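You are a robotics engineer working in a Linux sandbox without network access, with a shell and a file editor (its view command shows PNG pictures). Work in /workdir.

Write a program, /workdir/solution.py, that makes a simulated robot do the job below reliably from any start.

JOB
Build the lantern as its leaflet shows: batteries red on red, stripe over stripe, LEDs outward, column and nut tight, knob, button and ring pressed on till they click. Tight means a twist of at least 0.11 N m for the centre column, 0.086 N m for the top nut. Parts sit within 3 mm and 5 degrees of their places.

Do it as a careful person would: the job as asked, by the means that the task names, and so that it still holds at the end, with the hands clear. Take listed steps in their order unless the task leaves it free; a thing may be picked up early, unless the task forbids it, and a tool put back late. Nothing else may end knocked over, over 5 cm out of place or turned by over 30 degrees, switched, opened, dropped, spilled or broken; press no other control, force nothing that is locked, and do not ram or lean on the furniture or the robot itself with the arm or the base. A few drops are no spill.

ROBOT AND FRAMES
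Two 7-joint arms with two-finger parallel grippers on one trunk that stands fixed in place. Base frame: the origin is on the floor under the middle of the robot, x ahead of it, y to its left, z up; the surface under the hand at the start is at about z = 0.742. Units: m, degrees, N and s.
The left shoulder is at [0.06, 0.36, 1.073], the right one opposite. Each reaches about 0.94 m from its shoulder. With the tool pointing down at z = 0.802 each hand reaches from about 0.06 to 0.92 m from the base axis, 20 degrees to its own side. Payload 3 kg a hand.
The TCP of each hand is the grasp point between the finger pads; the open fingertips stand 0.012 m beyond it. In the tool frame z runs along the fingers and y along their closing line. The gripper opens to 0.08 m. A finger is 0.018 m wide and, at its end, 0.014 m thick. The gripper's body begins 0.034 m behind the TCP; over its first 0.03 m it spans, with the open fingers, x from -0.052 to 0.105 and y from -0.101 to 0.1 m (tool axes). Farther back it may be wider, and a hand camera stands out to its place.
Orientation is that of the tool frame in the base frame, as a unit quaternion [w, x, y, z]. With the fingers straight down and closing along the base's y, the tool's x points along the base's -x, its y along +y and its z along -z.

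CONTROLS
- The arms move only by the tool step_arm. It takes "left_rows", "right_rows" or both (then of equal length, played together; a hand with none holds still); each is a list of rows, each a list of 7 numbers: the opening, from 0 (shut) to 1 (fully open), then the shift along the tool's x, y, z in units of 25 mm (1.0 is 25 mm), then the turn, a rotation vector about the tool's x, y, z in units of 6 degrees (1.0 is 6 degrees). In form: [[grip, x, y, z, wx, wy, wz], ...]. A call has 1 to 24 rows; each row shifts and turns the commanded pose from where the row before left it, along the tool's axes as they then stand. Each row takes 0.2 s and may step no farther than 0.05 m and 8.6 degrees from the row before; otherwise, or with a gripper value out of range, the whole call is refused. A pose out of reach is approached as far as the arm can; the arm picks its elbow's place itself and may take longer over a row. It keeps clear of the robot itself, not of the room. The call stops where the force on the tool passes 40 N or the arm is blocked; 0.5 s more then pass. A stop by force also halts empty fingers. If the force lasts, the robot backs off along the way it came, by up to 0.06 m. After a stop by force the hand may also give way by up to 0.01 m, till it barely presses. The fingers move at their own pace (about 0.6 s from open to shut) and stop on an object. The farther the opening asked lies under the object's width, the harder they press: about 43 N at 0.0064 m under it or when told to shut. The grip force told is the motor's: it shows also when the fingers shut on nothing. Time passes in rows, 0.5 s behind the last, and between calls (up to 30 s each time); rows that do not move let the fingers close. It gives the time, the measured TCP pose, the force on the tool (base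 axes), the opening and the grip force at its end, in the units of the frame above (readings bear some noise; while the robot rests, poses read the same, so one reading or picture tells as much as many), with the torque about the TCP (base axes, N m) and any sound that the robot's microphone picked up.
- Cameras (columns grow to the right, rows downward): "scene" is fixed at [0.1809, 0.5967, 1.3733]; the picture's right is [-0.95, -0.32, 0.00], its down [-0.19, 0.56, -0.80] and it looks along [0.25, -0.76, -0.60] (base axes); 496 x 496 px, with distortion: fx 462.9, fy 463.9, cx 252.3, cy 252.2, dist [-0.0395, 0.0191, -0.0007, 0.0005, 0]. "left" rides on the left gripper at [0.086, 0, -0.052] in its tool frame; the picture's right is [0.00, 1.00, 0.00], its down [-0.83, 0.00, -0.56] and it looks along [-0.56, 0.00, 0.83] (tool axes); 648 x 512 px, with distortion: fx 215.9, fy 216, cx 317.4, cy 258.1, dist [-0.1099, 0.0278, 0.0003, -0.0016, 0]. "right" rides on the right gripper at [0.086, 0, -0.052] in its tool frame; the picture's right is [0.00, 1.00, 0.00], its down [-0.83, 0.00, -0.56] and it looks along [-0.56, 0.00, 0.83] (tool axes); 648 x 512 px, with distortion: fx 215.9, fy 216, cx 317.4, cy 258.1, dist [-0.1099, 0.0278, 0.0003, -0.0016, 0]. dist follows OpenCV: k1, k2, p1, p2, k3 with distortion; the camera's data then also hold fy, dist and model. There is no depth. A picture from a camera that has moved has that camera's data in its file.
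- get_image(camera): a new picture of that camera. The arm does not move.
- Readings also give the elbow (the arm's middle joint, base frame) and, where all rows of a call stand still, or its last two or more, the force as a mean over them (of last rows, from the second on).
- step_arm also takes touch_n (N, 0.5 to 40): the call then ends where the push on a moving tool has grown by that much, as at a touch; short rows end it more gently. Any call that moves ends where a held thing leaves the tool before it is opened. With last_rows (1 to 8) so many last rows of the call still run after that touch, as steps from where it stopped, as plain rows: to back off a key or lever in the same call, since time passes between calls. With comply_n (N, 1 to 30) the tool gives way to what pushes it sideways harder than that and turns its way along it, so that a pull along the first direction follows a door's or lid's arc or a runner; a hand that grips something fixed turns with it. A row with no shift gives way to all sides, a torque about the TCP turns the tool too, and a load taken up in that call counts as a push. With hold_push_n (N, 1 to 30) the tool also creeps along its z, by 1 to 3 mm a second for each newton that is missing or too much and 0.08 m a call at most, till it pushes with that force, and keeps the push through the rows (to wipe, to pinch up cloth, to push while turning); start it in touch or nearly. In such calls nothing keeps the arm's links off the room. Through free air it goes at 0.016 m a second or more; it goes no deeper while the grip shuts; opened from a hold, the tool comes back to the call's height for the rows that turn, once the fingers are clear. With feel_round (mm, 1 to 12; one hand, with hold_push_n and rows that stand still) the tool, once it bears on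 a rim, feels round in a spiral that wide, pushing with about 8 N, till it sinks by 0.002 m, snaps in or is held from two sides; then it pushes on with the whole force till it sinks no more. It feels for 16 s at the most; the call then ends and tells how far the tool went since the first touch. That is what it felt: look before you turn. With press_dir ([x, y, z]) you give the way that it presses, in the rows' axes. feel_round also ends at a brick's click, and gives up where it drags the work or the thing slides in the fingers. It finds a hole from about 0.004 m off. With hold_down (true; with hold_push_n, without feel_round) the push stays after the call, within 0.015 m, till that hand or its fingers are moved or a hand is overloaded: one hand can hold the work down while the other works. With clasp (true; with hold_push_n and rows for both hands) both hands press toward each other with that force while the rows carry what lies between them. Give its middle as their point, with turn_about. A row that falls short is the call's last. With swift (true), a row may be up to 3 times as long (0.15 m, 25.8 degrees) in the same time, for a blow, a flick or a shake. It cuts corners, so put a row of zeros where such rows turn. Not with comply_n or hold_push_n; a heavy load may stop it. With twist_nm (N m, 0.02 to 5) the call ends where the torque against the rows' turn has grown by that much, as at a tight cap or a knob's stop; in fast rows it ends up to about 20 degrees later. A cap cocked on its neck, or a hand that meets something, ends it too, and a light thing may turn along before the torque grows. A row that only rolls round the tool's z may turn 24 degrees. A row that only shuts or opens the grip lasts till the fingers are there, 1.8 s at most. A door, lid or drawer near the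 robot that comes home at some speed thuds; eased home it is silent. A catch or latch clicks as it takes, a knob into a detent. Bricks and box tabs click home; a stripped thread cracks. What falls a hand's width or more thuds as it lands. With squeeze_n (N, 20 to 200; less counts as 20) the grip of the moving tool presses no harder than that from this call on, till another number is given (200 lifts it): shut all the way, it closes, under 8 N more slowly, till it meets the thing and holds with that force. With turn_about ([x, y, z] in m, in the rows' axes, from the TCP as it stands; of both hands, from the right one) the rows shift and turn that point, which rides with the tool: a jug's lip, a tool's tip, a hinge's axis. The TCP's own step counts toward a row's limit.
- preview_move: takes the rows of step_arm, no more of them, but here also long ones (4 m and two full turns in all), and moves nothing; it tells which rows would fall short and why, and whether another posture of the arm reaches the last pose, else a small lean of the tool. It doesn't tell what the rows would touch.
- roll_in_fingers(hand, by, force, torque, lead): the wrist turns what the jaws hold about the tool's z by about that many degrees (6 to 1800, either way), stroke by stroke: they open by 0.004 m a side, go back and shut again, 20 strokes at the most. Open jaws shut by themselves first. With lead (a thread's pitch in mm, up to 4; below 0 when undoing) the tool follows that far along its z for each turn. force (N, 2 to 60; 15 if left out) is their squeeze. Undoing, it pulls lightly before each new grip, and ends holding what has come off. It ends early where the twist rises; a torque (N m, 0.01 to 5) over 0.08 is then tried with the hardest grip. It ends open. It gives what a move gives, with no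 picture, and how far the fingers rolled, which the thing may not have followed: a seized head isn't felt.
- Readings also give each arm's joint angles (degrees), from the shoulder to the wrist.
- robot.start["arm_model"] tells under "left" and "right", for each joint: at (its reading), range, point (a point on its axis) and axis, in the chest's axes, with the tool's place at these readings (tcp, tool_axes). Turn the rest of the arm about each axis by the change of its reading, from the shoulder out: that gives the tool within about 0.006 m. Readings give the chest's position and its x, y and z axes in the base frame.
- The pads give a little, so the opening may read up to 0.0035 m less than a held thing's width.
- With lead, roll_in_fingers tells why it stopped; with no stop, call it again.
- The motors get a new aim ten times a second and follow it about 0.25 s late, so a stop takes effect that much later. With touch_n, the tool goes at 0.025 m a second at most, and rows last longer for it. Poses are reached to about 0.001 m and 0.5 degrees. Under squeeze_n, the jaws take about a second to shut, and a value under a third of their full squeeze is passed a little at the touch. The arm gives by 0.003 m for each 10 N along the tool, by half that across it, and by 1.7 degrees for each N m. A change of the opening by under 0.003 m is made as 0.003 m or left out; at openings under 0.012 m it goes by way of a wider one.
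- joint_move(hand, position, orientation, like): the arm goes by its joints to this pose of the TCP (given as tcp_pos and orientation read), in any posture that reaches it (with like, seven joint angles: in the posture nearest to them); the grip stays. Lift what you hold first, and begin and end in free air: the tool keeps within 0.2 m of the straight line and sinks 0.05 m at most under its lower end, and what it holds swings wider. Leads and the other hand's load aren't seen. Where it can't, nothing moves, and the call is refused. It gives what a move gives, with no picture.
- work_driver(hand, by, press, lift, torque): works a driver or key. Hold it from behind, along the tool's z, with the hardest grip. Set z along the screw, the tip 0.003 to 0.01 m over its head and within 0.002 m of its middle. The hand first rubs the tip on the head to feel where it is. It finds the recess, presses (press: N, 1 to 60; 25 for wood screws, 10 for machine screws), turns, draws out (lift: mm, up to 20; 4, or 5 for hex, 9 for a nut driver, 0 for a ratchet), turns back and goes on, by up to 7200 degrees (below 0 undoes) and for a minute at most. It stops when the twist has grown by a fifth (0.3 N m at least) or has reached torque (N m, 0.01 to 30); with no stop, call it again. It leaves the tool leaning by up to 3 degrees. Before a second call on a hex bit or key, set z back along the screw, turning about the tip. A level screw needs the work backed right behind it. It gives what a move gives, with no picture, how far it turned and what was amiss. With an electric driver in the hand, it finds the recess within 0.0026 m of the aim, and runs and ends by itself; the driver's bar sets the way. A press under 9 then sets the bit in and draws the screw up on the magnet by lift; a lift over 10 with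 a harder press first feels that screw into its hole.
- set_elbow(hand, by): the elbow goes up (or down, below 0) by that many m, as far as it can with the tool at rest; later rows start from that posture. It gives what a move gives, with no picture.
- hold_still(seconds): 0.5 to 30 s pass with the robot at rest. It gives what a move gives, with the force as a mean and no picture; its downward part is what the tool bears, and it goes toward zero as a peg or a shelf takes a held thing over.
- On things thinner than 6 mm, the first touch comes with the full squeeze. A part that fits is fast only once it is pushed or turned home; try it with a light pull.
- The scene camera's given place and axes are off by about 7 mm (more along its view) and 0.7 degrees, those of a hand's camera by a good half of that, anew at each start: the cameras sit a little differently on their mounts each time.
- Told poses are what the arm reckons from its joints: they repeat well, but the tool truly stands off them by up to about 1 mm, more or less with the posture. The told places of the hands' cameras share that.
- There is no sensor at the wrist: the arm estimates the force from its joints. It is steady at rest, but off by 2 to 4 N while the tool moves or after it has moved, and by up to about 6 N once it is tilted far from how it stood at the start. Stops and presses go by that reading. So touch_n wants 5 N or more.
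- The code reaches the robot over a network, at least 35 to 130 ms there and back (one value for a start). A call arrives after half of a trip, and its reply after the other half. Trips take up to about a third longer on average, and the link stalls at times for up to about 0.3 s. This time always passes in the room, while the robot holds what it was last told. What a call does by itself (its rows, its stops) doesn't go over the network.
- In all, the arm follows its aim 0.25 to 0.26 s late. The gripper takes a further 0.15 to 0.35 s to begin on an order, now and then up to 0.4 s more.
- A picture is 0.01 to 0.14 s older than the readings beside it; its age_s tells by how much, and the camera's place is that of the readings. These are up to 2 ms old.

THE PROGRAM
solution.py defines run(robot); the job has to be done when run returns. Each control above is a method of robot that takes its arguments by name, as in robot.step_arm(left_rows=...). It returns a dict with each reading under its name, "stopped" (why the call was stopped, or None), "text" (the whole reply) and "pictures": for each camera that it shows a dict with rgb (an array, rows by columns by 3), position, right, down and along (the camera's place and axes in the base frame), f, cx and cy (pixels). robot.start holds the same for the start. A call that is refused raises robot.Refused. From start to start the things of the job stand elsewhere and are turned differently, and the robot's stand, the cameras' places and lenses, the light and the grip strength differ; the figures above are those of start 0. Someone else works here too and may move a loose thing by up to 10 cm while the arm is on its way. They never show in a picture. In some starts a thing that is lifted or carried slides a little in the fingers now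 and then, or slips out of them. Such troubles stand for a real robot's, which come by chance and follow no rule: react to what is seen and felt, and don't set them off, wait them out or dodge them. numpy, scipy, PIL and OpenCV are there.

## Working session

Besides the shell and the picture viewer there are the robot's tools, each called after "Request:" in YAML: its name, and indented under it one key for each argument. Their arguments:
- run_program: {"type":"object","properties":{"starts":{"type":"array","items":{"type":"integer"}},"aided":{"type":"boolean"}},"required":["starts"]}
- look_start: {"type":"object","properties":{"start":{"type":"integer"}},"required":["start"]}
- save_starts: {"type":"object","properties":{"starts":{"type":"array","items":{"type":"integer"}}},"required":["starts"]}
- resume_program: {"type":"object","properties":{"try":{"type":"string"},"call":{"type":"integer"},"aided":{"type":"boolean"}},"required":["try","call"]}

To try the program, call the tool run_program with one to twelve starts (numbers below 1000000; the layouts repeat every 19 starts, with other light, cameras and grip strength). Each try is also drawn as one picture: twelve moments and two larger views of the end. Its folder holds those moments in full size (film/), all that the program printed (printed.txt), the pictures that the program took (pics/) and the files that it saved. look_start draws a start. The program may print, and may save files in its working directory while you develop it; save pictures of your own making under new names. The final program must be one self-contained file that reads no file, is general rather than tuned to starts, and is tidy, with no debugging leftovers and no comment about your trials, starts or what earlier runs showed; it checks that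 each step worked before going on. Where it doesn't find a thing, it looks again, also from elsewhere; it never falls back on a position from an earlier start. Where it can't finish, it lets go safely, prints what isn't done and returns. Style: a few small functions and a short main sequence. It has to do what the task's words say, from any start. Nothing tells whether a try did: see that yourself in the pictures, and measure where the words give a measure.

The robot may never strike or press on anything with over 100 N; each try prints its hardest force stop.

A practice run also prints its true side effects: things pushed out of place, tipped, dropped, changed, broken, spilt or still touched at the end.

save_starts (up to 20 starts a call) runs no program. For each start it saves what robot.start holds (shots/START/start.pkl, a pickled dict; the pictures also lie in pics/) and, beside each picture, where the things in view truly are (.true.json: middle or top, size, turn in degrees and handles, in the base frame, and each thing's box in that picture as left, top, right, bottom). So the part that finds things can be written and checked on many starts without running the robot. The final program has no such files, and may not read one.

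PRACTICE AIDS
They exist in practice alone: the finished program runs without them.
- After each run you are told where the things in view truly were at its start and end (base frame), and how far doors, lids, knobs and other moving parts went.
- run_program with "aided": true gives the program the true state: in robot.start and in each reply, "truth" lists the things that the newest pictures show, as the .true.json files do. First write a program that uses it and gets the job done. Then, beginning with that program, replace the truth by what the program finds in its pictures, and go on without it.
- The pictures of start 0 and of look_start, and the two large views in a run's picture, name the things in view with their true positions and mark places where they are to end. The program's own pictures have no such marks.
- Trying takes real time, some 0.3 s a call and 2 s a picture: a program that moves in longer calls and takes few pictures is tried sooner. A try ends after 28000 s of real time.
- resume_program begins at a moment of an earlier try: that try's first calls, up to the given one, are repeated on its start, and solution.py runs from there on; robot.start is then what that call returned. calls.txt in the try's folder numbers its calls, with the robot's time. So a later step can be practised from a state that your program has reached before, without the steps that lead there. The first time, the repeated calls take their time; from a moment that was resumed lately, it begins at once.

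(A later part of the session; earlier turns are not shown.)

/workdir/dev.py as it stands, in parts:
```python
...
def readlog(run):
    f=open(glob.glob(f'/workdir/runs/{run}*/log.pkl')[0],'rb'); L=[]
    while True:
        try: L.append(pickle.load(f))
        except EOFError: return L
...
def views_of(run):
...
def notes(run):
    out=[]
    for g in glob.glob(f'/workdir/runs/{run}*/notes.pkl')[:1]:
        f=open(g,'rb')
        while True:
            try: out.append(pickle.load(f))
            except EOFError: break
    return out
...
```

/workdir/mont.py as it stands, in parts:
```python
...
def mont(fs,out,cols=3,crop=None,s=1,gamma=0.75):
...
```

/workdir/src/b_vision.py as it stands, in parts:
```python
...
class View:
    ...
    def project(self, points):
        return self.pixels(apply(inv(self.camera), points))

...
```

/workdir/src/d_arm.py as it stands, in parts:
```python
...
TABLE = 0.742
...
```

```bash
cd /workdir && cat src/g_handling.py src/h_steps.py src/i_main.py
```

```text
# ---------------------------------------------------------------- taking things and putting them in place

ROUND = tuple(range(0, 360, 15))


def gripped(height, *headings, lean=0, x=0):
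    return [pointing((x * MM, 0, height * MM), yaw, lean) for yaw in headings or (0,)]


@dataclass
class Part:
    """How a kind of part is handled; sizes in mm."""
    grips: list             # tool poses in its frame
    width: float            # between the pads
    rim: float              # how far over its seat it stops if it misses
    over: float             # how far over its seat it is lined up
    spins: tuple = ROUND    # turns that leave it the same
    take: float = 16        # how much wider the fingers are opened to take it
    free: float = 12        # and to let it go
    stop: float = 0         # how far over its seat the hand's way ends
    squeeze: float = 200


PARTS = {
    "base": Part([frame(yaw=yaw) @ gripped(25.5, 90, x=44.7)[0] @ frame(yaw=turn) for yaw in ROUND[::6] for turn in (0, 180)],
                 2, 0, 30, (0,)),
    "battery": Part(gripped(30, 90, -90), 64.8, 11, 50, (0,), 15, 15),
    "deck": Part(gripped(50, 90, -90), 50.7, 25, 60, (0,), 20, 16),
    "button": Part(gripped(17), 12.9, 10, 45, free=6, stop=1.2),
    "knob": Part(gripped(17), 15.8, 10, 45, free=5, stop=1.2),
    "board": Part(gripped(64, 90, -90), 1.2, 10.5, 40, (0,), 19, 12),
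    "column": Part(gripped(160), 7.6, 54, 125, stop=5),
    "retainer": Part(gripped(19), 48.6, 70, 90, take=21, stop=15.3),
    "globe": Part(gripped(91), 57.6, 138, 158, take=22, free=16, stop=11.3, squeeze=20),
    "rod": Part(gripped(85), 5.6, 16, 50, free=10),
    "hood": Part(gripped(30), 34.4, 53, 70, take=21, free=15),
    "nut": Part(gripped(16), 29, 24, 50, stop=7),
    "ring": Part([grip for lean in (-30, -20, -40) for grip in gripped(15.5, 180, lean=lean)], 35, 11, 40, (0,), stop=1.5),
}
PECKS = sorted(itertools.product(np.arange(-3, 4) * 1.2 * MM, np.arange(-2, 3) * MM), key=lambda p: np.hypot(p[0], 1.5 * p[1]))


def part_of(name):
    return PARTS[name.rstrip(" 1234")]


def width_of(name, grip):
    """The width between the pads; a battery can also be taken across."""
    return 0.0215 if name.startswith("battery") and abs(grip[1, 1]) > 0.7 else part_of(name).width * MM


def rack_of(name):
    return {"board": "board rack", "rod": "rod rack", "column": "rod rack"}.get(name.rstrip(" 1234"))


@dataclass
class Plan:
    worth: float = -1.0     # about 1 if it is easy, below 0 if it cannot be done
    arm: Arm = None
    grip: np.ndarray = None
    spin: float = 0.0       # the turn that the thing is taken to have
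    target: int = 0


def plan(bench, name, targets, grips=None, snug=(), without=()):
    """The best way to bring a thing to one of the targets; snug are those things that it fits into there."""
    part, best = part_of(name), Plan()
    for arm in bench.arms:
        here, there = bench.obstacles(arm, name, *without), bench.obstacles(arm, name, *snug)
        for grip in grips or part.grips:
            wide = width_of(name, grip) + part.take * MM
            pick, spin = max((bench.comfort(arm, bench.scene[name] @ frame(yaw=spin) @ grip, wide, here), spin) for spin in part.spins)
            if pick > max(best.worth - 0.2, 0):
                put, k = max((bench.comfort(arm, target @ grip, wide + (part.free - part.take) * MM, there), k)
                             for k, target in enumerate(targets))
                worth = min(pick, put) + 0.1 * max(pick, put) + 0.03 * (arm is bench.arm) - 0.003 * abs(tilt_of(grip) - tilt_of(part.grips[0]))
                best = max(best, Plan(worth, arm, grip, spin, k), key=lambda option: option.worth)
    return best


def see_on_table(bench, name):
    """Corrects a thing's pose by a picture from near; a thing in a rack goes by its rack."""
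    scene, seen = bench.scene, rack_of(name) or name
    covers = scene.covers(name, seen)
    options = dict(shift=0.001, turn=0.005, reaches=(4, 2.5, 2)) if rack_of(name) else {}
    pose, share = fit_standing([bench.arm.look()], kind_of(seen).looks, scene[seen], covers, **options)
    log("see", name, vec(inv(scene[seen]) @ pose)[[0, 1, 5]], round(share, 2))
    if share < kind_of(seen).least:
        raise Lost(name, "is not where it was")
    scene[name] = pose @ inv(scene[seen]) @ scene[name]


def see_load(bench, view):
    """Corrects how the thing sits in the fingers, where it may have slid or swung."""
    load = bench.load

    def slid(x):
        return twist([x[0], 0, x[1], 0, x[2], x[3]]) @ load.pose

    x, shares = fit([(view, view.open_pixels(), kind_of(load.name).looks, lambda x: inv(view.mount) @ slid(x))],
                    [0.002, 0.002, 0.05, 0.03])
    log("load", load.name, x[:2] * 1000, np.degrees(x[2:]), round(shares[0], 2))
    if load.name == "ring":
        load.pose = slid(x)


def take(bench, name, plan):
    """Picks a thing up."""
    arm, grip, part, width = plan.arm, plan.grip, part_of(name), width_of(name, plan.grip)
    bench.use(arm)
    bench.scene[name] = bench.scene[name] @ frame(yaw=plan.spin)
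    arm.opening = min(width + part.take * MM, 0.08)
    hover = raised(bench.scene[name] @ grip, 0.05)
    bench.travel(pointing(hover[:3, 3], yaw_of(bench.scene[name])) if rack_of(name) == "board rack" else hover)
    see_on_table(bench, name)
    goal = bench.scene[name] @ grip
    bench.move(raised(goal, 0.05), raised(goal, 0.025))
    if arm.probe(raised(goal, 0.004), 8, 0.0025):
        bench.move(raised(goal, 0.05))
        raise Lost(name, "cannot be reached")
    if name in ("ring", "base"):
        arm.settle(raised(goal, 0.004))
        arm.probe(raised(goal, -0.004), step=0.001)
        log("floor", (arm.pose - goal)[:3, 3] * 1000)
        goal = raised(goal, (arm.pose - goal)[2, 3] + 0.0004)
    arm.settle(goal, 0.0006)
    arm.grip(0, squeeze_n=part.squeeze)
    log("gripped", name, arm.side, round(arm.width * 1000, 1), vec(arm.pose), arm.joints)
    if abs(arm.width - width) > 0.003 or arm.width < 0.0004:
        arm.grip(min(width + part.take * MM, 0.08))
        bench.move(raised(goal, 0.05))
        raise Lost(name, "was missed by the fingers")
    hold = inv(arm.pose) @ bench.scene[name]
    bench.load = Load(name, moved(hold, (0, (inv(grip) - hold)[1, 3], 0)), arm.width)
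    see_load(bench, arm.look())
    bench.move(raised(arm.pose, 0.05), step=0.01)


def let_go(bench, pose):
    """Opens the fingers on a thing that now stands at the pose, and draws the hand back."""
    arm, load = bench.arm, bench.load
    bench.load, bench.scene[load.name] = None, pose
    arm.grip(min(load.width + part_of(load.name).free * MM, 0.08))
    bench.move(arm.pose @ frame((0, 0, -0.05)), step=0.01)


def free_spots(bench, name):
    """The freest spots on the table: for the base between the arms, for a part in easy reach of either."""
    spots = GRID[::10, ::10].reshape(-1, 3)
    spots = spots[Solid(bench.scene["mat"], 540, 680, -10, 10).distance(spots) < 0]
    gaps = np.min([solid.distance(spots + (0, 0, height)) - height / 3 for solid in bench.scene.solids(name)
                   for height in (0, 0.1)], axis=0)
    worth = np.minimum(gaps, 0.11) - 0.01 * norm(spots - bench.scene[name][:3, 3])
    reach = [norm((spots - arm.chain.points[0])[:, :2]) for arm in bench.arms]
    if name == "base":
        easy = [(np.maximum(*reach) < 0.72) & (np.abs(spots[:, 1]) < 0.13) & (spots[:, 0] > 0.36)]
    else:
        easy = [(r > 0.42) & (r < 0.66) & (np.abs(spots[:, 1] - arm.home[1, 3] / 2) < 0.2) for r, arm in zip(reach, bench.arms)]
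    return [spots[np.argmax(worth - ~mask)] for mask in easy]


def spare_grips(name):
    """Grips that only serve to move a thing over the table."""
    grips = {"ring": gripped(13, 0, 180, 30, -30, 150, -150), "battery": gripped(30, 0, 90, 180, -90)}
    return [raised(grip, abs(lean) / 10 * MM) @ frame(pitch=lean) for grip in grips.get(name.rstrip(" 12"), part_of(name).grips)
            for lean in ((0,) if name == "base" else (0, 12, -12, 25, -25))]


def shift(bench, name):
    """Moves a thing to a free spot on the table; False if no hand can do so."""
    yaws = (yaw_of(bench.scene[name]),) if name == "base" else (180, 135, 225) if name == "ring" else ROUND[::3]
    targets = [frame(spot, yaw) for spot in free_spots(bench, name) for yaw in yaws]
    way = plan(bench, name, targets, spare_grips(name))
    log("shift", name, vec(targets[way.target]), round(way.worth, 2))
    if way.worth > 0.1:
        take(bench, name, way)
        goal = targets[way.target] @ inv(bench.load.pose)
        bench.travel(raised(goal, 0.025))
        bench.arm.probe(raised(goal, -0.003))
        log("set down", (bench.arm.pose - goal)[:3, 3] * 1000)
        bench.check_load()
        let_go(bench, targets[way.target])
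    return way.worth > 0.1


def see_lantern(bench, view):
    """Corrects the lantern's pose by the uppermost of its large parts; False if that does not show there."""
    top = next(name for name in ("hood", "deck", "base") if name in bench.built)
    load = bench.load
    covers = bench.scene.covers(*list(bench.built)[:list(bench.built).index(top) + 1], load.name)
    covers += covers_of(load.name, bench.arm.pose @ load.pose)
    pose, share = fit_standing([view], KINDS[top].looks, bench.scene[top], covers, turn=0.001 if top == "hood" else 0.1)
    log("lantern", top, vec(inv(bench.scene[top]) @ pose)[[0, 1, 5]], round(share, 2))
    if share > 0.4:
        bench.set_lantern(pose @ inv(bench.built[top]))
    return share > 0.4


def lower(bench, place):
    """Lines the held part up over its place in the lantern and lowers it, feeling round for the way in."""
    arm, name = bench.arm, bench.load.name
    part = part_of(name)

    def goal():
        return bench.scene["base"] @ place @ inv(bench.load.pose)

    for _ in range(2):
        back = 0.065 if name in ("deck", "hood", "nut") else 0
        bench.travel(raised(goal(), part.over * MM) @ frame((-back, 0, 0)))
        view = arm.look()
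        see_load(bench, view)
        if not see_lantern(bench, view):
            raise Trouble("the lantern is not where it was")
        bench.move(raised(goal(), part.over * MM), raised(goal(), (part.rim + 12) * MM))
        level = frame(yaw=heading(arm.pose))
        for peck in PECKS[:15]:
            aim = moved(goal(), apply(level, (*peck, 0)))
            arm.settle(raised(aim, (part.rim + 3) * MM))
            touched = arm.probe(raised(aim, (part.stop - 7) * MM), step=0.001 if part.rim < 30 else 0.002)
            bench.check_load()
            high = (arm.pose - aim)[2, 3] / MM - part.stop
            log("lower", name, np.array(peck) * 1000, touched, "high", round(high, 1), (arm.pose - aim)[:2, 3] * 1000, arm.force, arm.joints)
            if abs(high) < 3:
                return
            bench.move(raised(arm.pose, max(part.rim + 3 - part.stop - high, 2) * MM), step=0.01)
    raise Trouble(f"the {name} does not go in")


def bring(bench, name, places, snug=()):
    """Fetches a part and lowers it into one of its places, which it returns; the hand still holds it."""
    for _ in range(5):
        targets = [raised(bench.scene["base"] @ place, part_of(name).stop * MM) for place in places]
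        way = plan(bench, name, targets, snug=snug)
        log("plan", name, round(way.worth, 2))
        try:
            if way.worth < 0.25 and free_up(bench, name, lambda other: plan(bench, name, targets, None, snug, [other]).worth):
                continue
            if way.worth < 0:
                raise Trouble(f"no hand can get at the {name}")
            take(bench, name, way)
            lower(bench, places[way.target])
            return places[way.target]
        except Lost as lost:
            log("lost:", lost)
            if rack_of(lost.name):
                raise
            bench.look_for(lost.name)
    raise Trouble(f"the {name} could not be brought")


def free_up(bench, name, worth_without):
    """Moves a part that is hard to get at, or else a loose thing that stands in its way."""
    if not rack_of(name) and shift(bench, name):
        return True
    near = [other for other in LOOSE if other not in (name, *bench.built)
            and norm((bench.scene[other] - bench.scene[name])[:3, 3]) < 0.2]
    return any(worth_without(other) > 0.25 and shift(bench, other) for other in near)
# ---------------------------------------------------------------- the steps of the leaflet

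FINGERTIPS, PALM = 12.0, -34.7      # along the tool's z, in mm
COLUMN_TIP = 183.0


def seat(x, y, z, turns=(0,), about=0):
    """The poses that a part may take in the lantern's frame; sizes in mm."""
    return [frame(yaw=about) @ frame((x * MM, y * MM, z * MM), turn) for turn in turns]


def leave(bench, place):
    bench.built[bench.load.name] = place
    let_go(bench, bench.scene["base"] @ place)


def height_of(bench):
    return (bench.arm.pose[2, 3] - TABLE) / MM


def make_room(bench, name):
    """Moves the base between the arms, if one of them could not reach it well."""
    for _ in range(4):
        x, y = bench.scene[name][:2, 3]
        try:
            if abs(y) < 0.16 and np.hypot(x - 0.06, abs(y) + 0.36) < 0.745 or not shift(bench, name):
                return
        except Lost:
            bench.look_for(name)


def put(bench, name, places, snug=()):
    leave(bench, bring(bench, name, places, snug))


def press(bench, name, top):
    """Presses on a part with the shut fingertips, ever harder, till it clicks."""
    arm = bench.arm
    goal = pointing(raised(top, FINGERTIPS * MM)[:3, 3], heading(arm.pose))
    arm.opening = 0
    bench.move(raised(goal, 0.03))
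    arm.grip(0)
    arm.settle(raised(goal, 0.006))
    touched = arm.probe(raised(goal, -0.004), step=0.001)
    log("press", name, touched, (arm.pose - goal)[:3, 3] * 1000, arm.heard)
    for force in (15, 22, 30, 39):
        if not touched or "snap" in arm.heard:
            break
        if force <= 30:
            arm.follow([arm.pose] * 6, hold_push_n=force)
        else:
            arm.probe(raised(arm.pose, -0.016), force, 0.001)
        log("  pressed", force, arm.force, (arm.pose - goal)[:3, 3] * 1000, arm.heard)
    bench.move(raised(arm.pose, 0.04), step=0.005)
    if "snap" not in arm.heard:
        raise Trouble(f"the {name} does not click")


def press_on(bench, name, places):
    for arm in bench.arms:
        arm.heard = ""
    put(bench, name, places, ("deck",))
    press(bench, name, raised(bench.scene[name], 0.0145))


def run_down(bench, name):
    """Rolls a threaded part in the fingers till it meets its seat."""
    arm = bench.arm
    for _ in range(12):
        reply = arm.read(bench.robot.roll_in_fingers(hand=arm.side, by=1800, force=15, torque=0.05, lead=1.25))
        log("roll", name, vec(arm.pose), arm.joints, reply.get("fingers rolled"), reply["stopped"])
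        arm.opening = arm.width
        if reply["stopped"]:
            return
    raise Trouble(f"the {name} does not come to its seat")


def tighten(bench, name, axis, push):
    """Turns a seated part on till the twist is well over what is asked, pressing the lantern to the table."""
    arm, stops = bench.arm, 0
    for _ in range(5):
        arm.grip(0, squeeze_n=200)
        arm.follow([arm.pose] * 4, hold_push_n=push)
        start = arm.pose
        stopped = not arm.follow([start @ frame(yaw=2 * k) for k in range(1, 24)], hold_push_n=push, twist_nm=0.2)
        turned = wrap(heading(start) - heading(arm.pose))
        log("tighten", name, round(arm.width * 1000, 1), stopped, round(turned, 1), vec(arm.pose), arm.reply["stopped"])
        stops += stopped and "torque" in arm.reply["stopped"]
        if stops == 2:
            return
    raise Trouble(f"the {name} does not get tight")


def screw_on(bench, name, places):
    """Runs the column or the nut down its thread, feels whether it is home, and tightens it."""
    place = bring(bench, name, places)
    arm, load = bench.arm, bench.load
    axis, bench.load = pointing(arm.pose[:3, 3], heading(arm.pose)), None
    for _ in range(4):
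        run_down(bench, name)
        axis = pointing(arm.pose[:3, 3], heading(axis))
        if name == "column":
            arm.grip(0.024)
            arm.settle(axis)
            arm.probe(raised(axis, -0.03), step=0.001)
            high = height_of(bench) - PALM - COLUMN_TIP
        else:
            arm.grip(0.04)
            bench.move(raised(axis, 0.016))
            arm.grip(0.016)
            arm.probe(axis, step=0.001)
            high = height_of(bench) - FINGERTIPS - 171
            bench.move(raised(arm.pose, 0.003))
            arm.grip(0.04)
            arm.settle(raised(axis, (175 + high) * MM + TABLE - axis[2, 3]))
        log("home?", name, round(high, 1))
        if high < 1.5:
            break
        arm.settle(axis)
    else:
        raise Trouble(f"the {name} sticks on its thread")
    tighten(bench, name, axis, 14 if name == "column" else 12)
    bench.load = load
    bench.set_lantern(frame((*arm.pose[:2, 3], TABLE), yaw_of(bench.scene["base"])))
    leave(bench, place)
    see_turn(bench)


def see_turn(bench):
    """Finds how the lantern stands after a screw may have turned it along."""
    arm, base = bench.arm, bench.scene["base"]
    bench.travel(pointing(raised(base, 0.24)[:3, 3], arm.chain.bearing(base)) @ frame((0.06, 0, 0)))
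    view = arm.look()
    pieces = KINDS["deck"].looks[:1] + [(cylinder(7, 36, 50, y=40), RED), (block(30, 0, -8, 12, y=-50), WARM)]
    covers = [c for name in ("hood", "retainer") if name in bench.built for c in covers_of(name, bench.scene[name])]
    masks = [view.open_pixels(covers)]
    deck = max((bench.scene["deck"] @ frame(yaw=yaw) for yaw in range(-180, 180, 6)),
               key=lambda pose: edge_support([view], masks, pieces[:1], pose, 3))
    deck, share = fit_standing([view], pieces[:1], deck, covers, shift=0.001)
    deck = deck @ frame(yaw=-90 * round(yaw_of(inv(bench.scene["deck"]) @ deck) / 90))
    log("turn", vec(inv(bench.scene["deck"]) @ deck), round(share, 2))
    bench.set_lantern(deck @ inv(bench.built["deck"]))


def hang_ring(bench, name, places):
    """Sets the ring on the column's tip from the side, then turns it from above and presses it home."""
    for arm in bench.arms:
        arm.heard = ""
    put(bench, name, places)
    arm, lantern = bench.arm, bench.scene["base"]
    top = raised(lantern, 0.2185)
    facing = yaw_of(bench.scene[name] @ RING_AT_REST @ frame(pitch=-90))
    start = min((facing + 90, facing - 90), key=lambda yaw: abs(wrap(yaw - arm.chain.bearing(top))))
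    turn = wrap(yaw_of(lantern) - start, 180)
    arm.opening = 0.03
    bench.travel(pointing(raised(top, 0.04)[:3, 3], start))
    arm.look()
    arm.settle(pointing(raised(top, 0.001)[:3, 3], start))
    arm.grip(0)
    log("ring faces", arm.width, turn)
    bench.move(pointing(arm.pose[:3, 3], start + turn), turn=4)
    arm.grip(0.02)
    press(bench, name, top)
    arm.look()


STEPS = [
    (make_room, "base"),
    (put, "battery 1", seat(0, 19.3, 5), ("base",)),
    (put, "battery 2", seat(0, -19.3, 5), ("base",)),
    (put, "deck", seat(0, 0, 10), ("base",)),
    (press_on, "button", seat(0, 40, 46, (90, -90))),
    (press_on, "knob", seat(0, -40, 46, (90, -90))),
    *[(put, f"board {k + 1}", seat(-15, 0, 50, about=90 * k), [f"board {j + 1}" for j in range(4)]) for k in range(4)],
    (screw_on, "column", seat(0, 0, 7, ROUND)),
    (put, "retainer", seat(0, 0, 114, ROUND), ("column",)),
    (put, "globe", seat(0, 0, 46, ROUND), ("column", "retainer")),
    *[(put, f"rod {k + 1}", seat(31, 31, 46, range(15, 76, 10), about=90 * k)) for k in range(4)],
    (put, "hood", seat(0, 0, 131, ROUND)),
    (screw_on, "nut", seat(0, 0, 159, ROUND)),
    (hang_ring, "ring", [pose @ frame(pitch=90) @ inv(RING_AT_REST) for pose in seat(0, 0, 200.5, ROUND)]),
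]
# ---------------------------------------------------------------- the job

def give_up(bench):
    """Sets down what the hand still holds."""
    arm = bench.arm
    if bench.load:
        spot = free_spots(bench, bench.load.name)[arm is bench.arms[1]]
        goal = raised(frame(spot) @ inv(bench.load.pose), 0.02)
        bench.travel(goal)
        arm.probe(raised(goal, -0.03))
        let_go(bench, frame(spot))


def run(robot):
    bench, steps = Bench(robot), list(STEPS)
    try:
        bench.survey()
        while steps:
            step, *details = steps[0]
            step(bench, *details)
            steps.pop(0)
    except (Trouble, robot.Refused) as trouble:
        print(f"Stopped, because {trouble}. Not done:", ", ".join(step[1] for step in steps))
        give_up(bench)
    bench.park()
```

```bash
cd /workdir && cat logrobot.py dev.py sub.py tr.py x_drop.py x_look.py; ls; ls runs
```

```text
import pickle as _pickle
class Logged:
    def __init__(self, robot):
        self._r = robot; self.start = robot.start; self.Refused = robot.Refused; self.n = 0
        self._f = open('log.pkl', 'wb')
        _pickle.dump(('start', {}, {k: v for k, v in robot.start.items() if k != 'pictures'}), self._f)
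    def note(self, name, data):
        with open('notes.pkl','ab') as f: _pickle.dump((name, self.n, data), f)
    def __getattr__(self, name):
        def call(**kw):
            rep = getattr(self._r, name)(**kw)
            self.n += 1
            _pickle.dump((name, kw, {k: v for k, v in rep.items() if k != 'pictures'}), self._f); self._f.flush()
            return rep
        return call
np.set_printoptions(precision=2,suppress=True,linewidth=200)
def vec(T): return np.r_[T[:3,3]*1000,Rotation.from_matrix(T[:3,:3]).as_rotvec(degrees=True)]
def extras(rep):
    return [l for l in rep['text'].split('\n') if not l.startswith(('t:','left_','right_','chest','left joints','right joints','stops so far','truth'))]
def say(A,*a):
    log('#%d'%getattr(A.robot,'n',0),*a, 'pos',np.round((A.pose[:3,3]-[0,0,TABLE])*1000,1),'F',A.force,'T',A.reply[A.side+'_torque'],'w',A.width,A.reply[A.side+'_grasp_force'],[e[:170] for e in extras(A.reply) if 'changed by as much' not in e] or '')
def truth(robot,name):
    return [frame((*t['centre'][:2],t['foot_top_z'][0]),t['yaw']) for t in robot.start['truth'] if t['name']==name]
def viewpose(target,yaw,lean,dist):
    T=pointing((0,0,0),yaw,lean); C=T@CAMERA
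    return moved(T,np.array(target)-C[:3,2]*dist-C[:3,3])
_devlog = open('dev.txt', 'w', buffering=1)
def log(*a): print(*a, file=_devlog)
import glob, json, pickle, sys
from PIL import Image
for _f in sorted(glob.glob('/workdir/src/[a-y]_*.py')):
    exec(compile(open(_f).read(), _f, 'exec'))
from mont import mont, pics
from cam import load
np.set_printoptions(precision=2,suppress=True,linewidth=170)
def draw(view, pieces, to_cam, half=110, s=4, centre=None):
    allp=np.vstack([p for p,_ in pieces])
    uv=view.pixels(apply(to_cam,allp)); c=(uv.min(0)+uv.max(0))/2 if centre is None else np.array(centre)
    M=np.array([[s,0,s*(half-c[0])],[0,s,s*(half-c[1])]],float)
    im=cv2.warpAffine(np.ascontiguousarray(view.image[...,:3]),M,(int(2*half*s),int(2*half*s)),flags=cv2.INTER_CUBIC)
    im=np.clip((np.clip(im,0,255)/230.)**0.7*255,0,255).astype('uint8')
    for corners,col in pieces:
        p,uv,n=outline(view,corners,to_cam)
        for a in uv@M[:,:2].T+M[:,2]:
            if np.all(abs(a)<5000): cv2.circle(im,tuple(int(round(v)) for v in a),1 if s>2.5 else 0,(255,0,255),-1)
    return im
def readlog(run):
    f=open(glob.glob(f'/workdir/runs/{run}*/log.pkl')[0],'rb'); L=[]
    while True:
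        try: L.append(pickle.load(f))
        except EOFError: return L
def pose_of(rep,side):
    w,x,y,z=rep[side+'_orientation']; T=frame(rep[side+'_tcp_pos']); T[:3,:3]=Rotation.from_quat([x,y,z,w]).as_matrix(); return T
def views_of(run):
    L=readlog(run); out=[]; I=[i for i,l in enumerate(L) if l[0]=='get_image']
    M={}
    for f,n in zip(pics(run)[-len(I):],I):
        _,side=f.split('/')[-1][:-4].split('_')
        if side=='scene': continue
        k=n-1
        while side+'_tcp_pos' not in L[k][2]: k-=1
        v=View(load(f),pose_of(L[k][2],side),L[k][2][side+'_gripper_width'],CAMERA); v.side=side; v.n=n; v.file=f
        out.append(v)
    for name,n,d in notes(run):
        if name=='mounts':
            for v in out: v.mount=d[v.side]
    return L,out
def vec(T): return np.r_[T[:3,3]*1000,Rotation.from_matrix(T[:3,:3]).as_rotvec(degrees=True)]
def notes(run):
    out=[]
    for g in glob.glob(f'/workdir/runs/{run}*/notes.pkl')[:1]:
        f=open(g,'rb')
        while True:
            try: out.append(pickle.load(f))
            except EOFError: break
    return out
def log(*a): print(*a)
def sub(f,a,b):
    f='/workdir/src/'+f if not f.startswith('/') else f
    s=open(f).read(); assert s.count(a)==1,(f,a,s.count(a)); open(f,'w').write(s.replace(a,b))
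from dev import *
L=readlog(sys.argv[1]); a,b=int(sys.argv[2]),int(sys.argv[3]); key=sys.argv[4] if len(sys.argv)>4 else '###'
n0=0 if L[0][2].get('t',0)==0 else [n for _,n,_ in notes(sys.argv[1])][0]
for i,(n,kw,r) in enumerate(L[1:],n0+1):
    if not a<=i<=b: continue
    if n=='get_image': print(i,'img',kw['camera'],[([round(v*1000) for v in t['centre']],t['yaw'],t['tilt']) for t in r.get('truth',[]) if key in t['name']]); continue
    s='left' if 'left_rows' in kw or kw.get('hand')=='left' else 'right'; P=pose_of(r,s)
    print(i,n[:4],s[0],len(kw.get(s+'_rows',[])),''.join(f'{k[:5]}={v} ' for k,v in kw.items() if 'rows' not in k and k!='hand'),r['t'],(P[:3,3]*1000-[0,0,742]).round(1),'h%.0f'%heading(P),'w',round(r[s+'_gripper_width']*1000,1),r[s+'_grasp_force'],'F',r[s+'_force'],(r['stopped'] or '')[:75],r.get('heard') or '')
def run(robot):
    B, first = begin(robot)
    rng = np.random.default_rng(int(abs(B.scene['base'][0, 3]) * 1e4))
    TR = {'board': 'led board', 'rod': 'guard rod'}
    for name in ['board 1', 'board 3', 'rod 1', 'rod 3', 'column', 'battery 1', 'button', 'knob', 'nut', 'retainer', 'globe', 'ring']:
        try:
            st = next(s for s in STEPS if s[1] == name)
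            targets = [raised(B.scene['base'] @ p, 0.05) for p in st[2]]
            way = plan(B, name, targets, snug=('base',))
            if way.worth < 0.1: log('skip', name); continue
            take(B, name, way); arm = B.arm
            goal = raised(B.scene['base'] @ st[2][way.target] @ inv(B.load.pose), part_of(name).over * MM)
            if name in ('board 1', 'rod 1'):
                arm.grip(arm.width + 0.004); arm.follow([arm.pose] * 3)
            else:
                up = raised(arm.pose, max(0, goal[2, 3] - arm.pose[2, 3], 0.05))
                up = raised(up, max(0, 0.88 - up[2, 3]))
                B.move(up)
                end = moved(up, (goal - up)[:3, 3] * [1, 1, 0] * rng.uniform(0.3, 0.6))
                poses = between(up, end, 0.02)[:20]; rows = [arm.row(a, b) for a, b in zip([arm.pose] + poses, poses)]
                for r in rows[-3:]: r[0] = min(1, (arm.width + 0.004) / 0.08)
                arm.opening = rows[-1][0] * 0.08
                arm.read(B.robot.step_arm(**{arm.side + '_rows': rows})); arm.follow([arm.pose] * 3)
            at = arm.pose[:3, 3].copy(); foot = (arm.pose @ B.load.pose)[2, 3] - TABLE
            B.load = None; old = B.scene.pop(name)
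            B.travel(pointing((at[0], at[1], LOOKOUT), arm.chain.bearing(arm.pose), -15))
            rep = B.robot.get_image(camera=arm.side)
            log('drop', name, 'at', (at[:2] * 1000).round(), 'foot %.0f' % (foot * 1000), [(t['name'][-5:], (np.array(t['centre']) * 1000 - [*at[:2] * 1000, 742]).round(), t['yaw'], t['tilt']) for t in rep['truth'] if name.split()[0] in t['name'] and ('retainer' in t['name']) == (name == 'retainer') and (t['tilt'] > 3 or name[:3] not in ('boa', 'rod'))])
            B.scene[name] = raised(old, -0.3)
        except Exception as e:
            log('failed', name, repr(e)); B.load = None; B.arm.grip(0.08); B.arm.move(raised(B.arm.pose, 0.05))
    for arm in B.arms:
        B.use(arm)
        for x, y, yaw in SURVEY[arm.side]:
            B.travel(pointing((x, y, LOOKOUT), yaw, -15)); arm.look()
    B.park(); save_state(B, 0)
def run(robot):
    B, first = begin(robot)
    key = round(B.scene['base'][0, 3] * 100)
    spots = {66: [(0.69, 0.14), (0.67, -0.09), (0.6, -0.08), (0.53, -0.08), (0.54, -0.04), (0.6, -0.14), (0.59, 0.0)],
             61: [(0.59, -0.21), (0.62, -0.3), (0.59, 0.08), (0.54, 0.12), (0.5, -0.15), (0.48, -0.06)],
             57: [(0.54, 0.36), (0.57, 0.19), (0.56, -0.03), (0.55, -0.1), (0.5, 0.17), (0.6, -0.12)]}[key]
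    for a in B.arms:
        if a.pose[2, 3] < 1.3: B.arm = a
    for x, y in spots:
        try:
            V = B.look_round(x, y); log(x, y, [vec(v.tool)[:3] for v in V])
            robot_ = B.robot; robot_.note('round', dict(spot=(x, y), n=robot_.n, count=len(V)))
        except Trouble as e: log(x, y, e)
ba.py
build.sh
cam.py
detect_show.py
detect_test.py
dev.py
harness.py
layouts.py
lib0.py
logrobot.py
mk.py
mont.py
offcase.py
offplan.py
old
ortho.py
pics
rect.py
runs
shots
solution.py
src
start0
sub.py
t.py
tmp
tr.py
trace.py
x_drop.py
x_look.py
002_start1
003_start0
004_start0
005_start0
006_start0
007_start0
008_start13
008_start7
009_start19
009_start20
010_start21
010_start22
010_start23
010_start24
010_start25
010_start26
010_start27
010_start28
010_start30
010_start35
011_start17
012_start17
013_start17
014_start17
015_start17
016_start17
017_start17
018_start17
019_start17
020_start17
021_start17
022_start38
022_start40
022_start41
022_start45
023_start38
023_start40
023_start41
023_start45
023_start47
024_start39
024_start42
024_start44
024_start48
025_start39
026_start42
027_start44
```

```bash
cd /workdir && grep -h drop runs/024_start*/dev.txt | cut -c1-230; cat mont.py; python3 - <<'E'
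from dev import *
L=readlog('025')
print(readlog('024_start39')[0][2]['arm_model']['left']['range'])
for r in ('025','026','027'):
    print(r,[(n,d) for k,n,d in notes(r) if k=='round'])
E
```

```text
drop board 1 at [691. 318.] foot 56 []
drop board 3 at [679. 156.] foot 105 [('board', array([ 34., -31.,   1.]), -150.0, 90), ('board', array([13., 36., 41.]), -90.0, 4)]
drop rod 1 at [ 715. -159.] foot 55 []
drop rod 3 at [674. -91.] foot 105 [('d rod', array([-7., 14.,  3.]), -162.0, 90)]
drop column at [ 680. -120.] foot 132 []
drop battery 1 at [616.  11.] foot 107 [('ttery', array([-109.,  172.,   17.]), -114.0, 0), ('ttery', array([-30., -26.,  20.]), -105.0, 44)]
drop button at [569. -35.] foot 120 []
drop knob at [524.  72.] foot 120 [(' knob', array([-20.,   9.,   7.]), 150.0, 0)]
drop nut at [693. -42.] foot 209 []
drop globe at [599. -98.] foot 203 [('globe', array([-88.,  -1.,  29.]), -136.0, 90)]
drop ring at [ 632. -150.] foot 222 []
drop board 1 at [590. 218.] foot 56 []
drop rod 1 at [ 615. -260.] foot 55 []
drop rod 3 at [ 593. -236.] foot 105 [('d rod', array([-12.,  50.,  17.]), 170.0, 72)]
drop column at [ 611. -286.] foot 131 []
drop battery 1 at [559. 124.] foot 108 []
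drop button at [488. -55.] foot 121 []
drop knob at [ 557. -216.] foot 122 []
drop globe at [ 491. -156.] foot 204 []
drop ring at [ 688. -315.] foot 224 []
drop board 1 at [541. 368.] foot 56 [('board', array([-4.,  9., 46.]), -91.0, 18)]
drop board 3 at [551. 170.] foot 106 [('board', array([-14., 207.,  46.]), -91.0, 18), ('board', array([36., 33.,  1.]), -89.0, 90)]
drop rod 1 at [ 566. -110.] foot 55 []
drop rod 3 at [586. -73.] foot 105 [('d rod', array([-38.,  64.,   3.]), -93.0, 90)]
drop column at [566. -86.] foot 132 []
drop battery 1 at [506.  56.] foot 108 [('ttery', array([-187.,   32.,   17.]), -118.0, 0), ('ttery', array([-26.,  -5.,  17.]), 8.0, 0)]
drop button at [513. 164.] foot 121 []
drop knob at [524.  97.] foot 121 [(' knob', array([-34.,   1.,   7.]), 47.0, 0)]
drop nut at [536. -48.] foot 208 []
drop retainer at [530.  10.] foot 204 [('ainer', array([ 53., -22.,  12.]), 150.0, 167)]
drop globe at [479. -44.] foot 203 [('globe', array([-20., -27.,  46.]), -157.0, 0)]
import sys,glob,numpy as np,cv2
from PIL import Image
def mont(fs,out,cols=3,crop=None,s=1,gamma=0.75):
    ims=[]
    for f in fs:
        a=np.array(Image.open(f).convert('RGB')) if isinstance(f,str) else f
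        if crop: a=a[crop[1]:crop[3],crop[0]:crop[2]]
        a=np.clip((a/220.)**gamma*255,0,255).astype('uint8')
        if s!=1: a=cv2.resize(a,None,fx=s,fy=s,interpolation=cv2.INTER_CUBIC)
        a=np.ascontiguousarray(a)
        if isinstance(f,str): cv2.putText(a,f.split('/')[-1][:-4],(3,14),0,0.5,(255,255,0),1)
        ims.append(a)
    h=max(a.shape[0] for a in ims); w=max(a.shape[1] for a in ims)
    rows=(len(ims)+cols-1)//cols
    W=np.zeros((rows*h,cols*w,3),'uint8')
    for i,a in enumerate(ims): W[i//cols*h:i//cols*h+a.shape[0],i%cols*w:i%cols*w+a.shape[1]]=a
    Image.fromarray(W).save(out)
def pics(run): return [f for f in sorted(glob.glob(f'runs/{run}*/pics/*.png'),key=lambda f:int(f.split('/')[-1].split('_')[0])) if not f.split('/')[-1].startswith('000')]
[[-164.0, 164.0], [-99.0, 99.0], [-164.0, 164.0], [6.0, 174.0], [-164.0, 164.0], [-33.0, 179.0], [-209.0, 119.0]]
025 [(216, {'spot': (0.69, 0.14), 'n': 216, 'count': 3}), (230, {'spot': (0.67, -0.09), 'n': 230, 'count': 3}), (240, {'spot': (0.6, -0.08), 'n': 240, 'count': 3}), (249, {'spot': (0.53, -0.08), 'n': 249, 'count': 3}), (258, {'spot': (0.54, -0.04), 'n': 258, 'count': 3}), (268, {'spot': (0.6, -0.14), 'n': 268, 'count': 3}), (284, {'spot': (0.59, 0.0), 'n': 284, 'count': 3})]
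026 [(214, {'spot': (0.59, -0.21), 'n': 214, 'count': 3}), (223, {'spot': (0.62, -0.3), 'n': 223, 'count': 3}), (236, {'spot': (0.59, 0.08), 'n': 236, 'count': 3}), (246, {'spot': (0.54, 0.12), 'n': 246, 'count': 3}), (258, {'spot': (0.5, -0.15), 'n': 258, 'count': 3}), (267, {'spot': (0.48, -0.06), 'n': 267, 'count': 3})]
027 [(239, {'spot': (0.54, 0.36), 'n': 239, 'count': 3}), (248, {'spot': (0.57, 0.19), 'n': 248, 'count': 3}), (262, {'spot': (0.56, -0.03), 'n': 262, 'count': 3}), (271, {'spot': (0.55, -0.1), 'n': 271, 'count': 3}), (282, {'spot': (0.6, -0.12), 'n': 282, 'count': 3})]
```

```bash
cd /workdir && cat > fallen.py <<'E'
from dev import *
def rounds(run):
    L,V=views_of(run); n0=[n for _,n,_ in notes(run)][0]
    out=[]
    for k,n,d in notes(run):
        if k=='round':
            vs=[v for v in V if v.n+n0<=n][-d['count']:]
            T={}
            for v in vs:
                for t in L[v.n][2].get('truth',[]): T[(t['name'],tuple(np.round(t['centre'],2)))]=t
            out.append((d['spot'],vs,list(T.values())))
    return out
E
python3 - <<'E'
from fallen import *
ims=[]
for run,ks in (('025',(0,1,5)),('026',(0,)),('027',(0,))):
    R=rounds(run)
    for k in ks:
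        spot,vs,T=R[k]
        for v in vs:
            c=v.project(np.array([[*spot,TABLE]]))[0]
            M=np.array([[1.6,0,200-1.6*c[0]],[0,1.6,130-1.6*c[1]]])
            ims.append(cv2.warpAffine(np.ascontiguousarray(v.image[...,:3]),M,(400,260)).clip(0,255).astype('uint8'))
mont(ims,'tmp/m.png',3)
for run in ('025','026','027'):
    seen={}
    for spot,vs,T in rounds(run):
        for t in T: seen[(t['name'],tuple(np.round(t['centre'],2)))]=t
    print(run,[(t['name'][-8:],[round(v*1000) for v in np.array(t['centre'])-[0,0,TABLE]],t['yaw'],t['tilt']) for t in seen.values() if t['tilt']>3])
E
```

```text
025 [('battery', [586, -15, 20], -105.0, 44), ('ed board', [713, 125, 1], -150.0, 90), ('ed board', [692, 192, 41], -90.0, 4), ('uard rod', [667, -77, 3], -162.0, 90), ('ar globe', [526, -83, 29], 44.0, 90)]
026 []
027 [('ed board', [537, 377, 46], -91.0, 18), ('ed board', [587, 203, 1], -89.0, 90), ('uard rod', [548, -13, 3], -93.0, 90), ('retainer', [583, -12, 12], 150.0, 167)]
```

View /workdir/tmp/m.png

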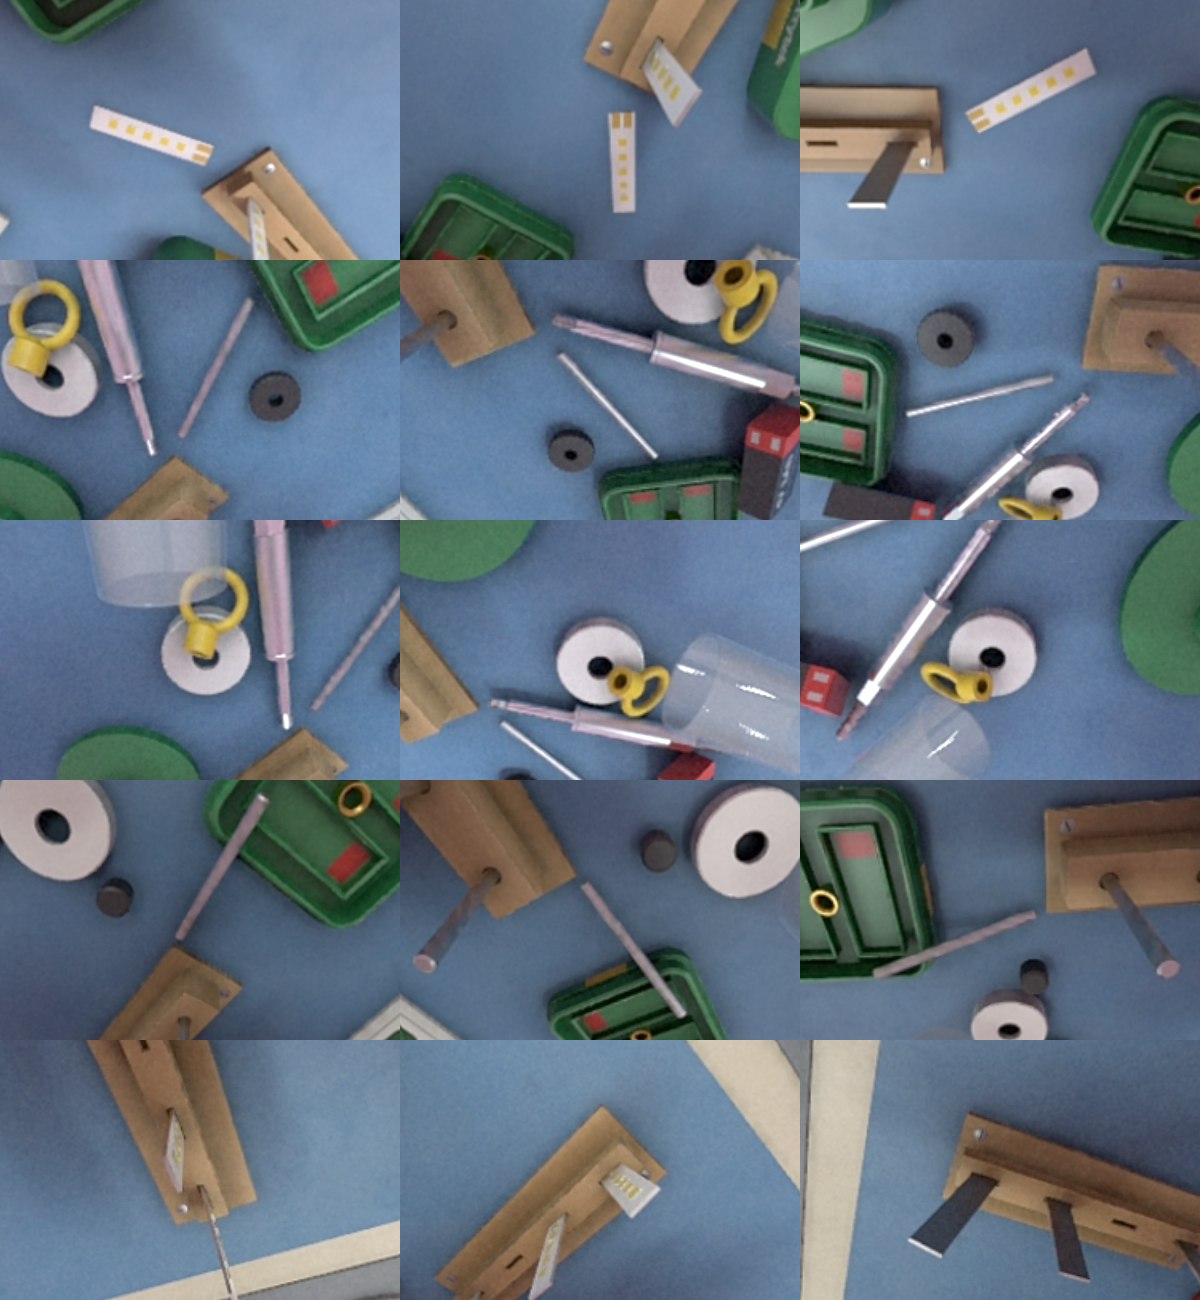

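```bash
cd /workdir && cp -r src old/src_028 && python3 - <<'E'
from fallen import *
ims=[]
for run,ks in (('025',(3,4,6)),('026',(3,5)),('027',(2,4))):
    R=rounds(run)
    for k in ks:
        spot,vs,T=R[k]
        for v in vs:
            c=v.project(np.array([[*spot,TABLE]]))[0]
            M=np.array([[1.6,0,200-1.6*c[0]],[0,1.6,100-1.6*c[1]]])
            ims.append(cv2.warpAffine(np.ascontiguousarray(v.image[...,:3]),M,(400,200)).clip(0,255).astype('uint8'))
mont(ims,'tmp/m.png',3)
E
```

```text
(no output)
```

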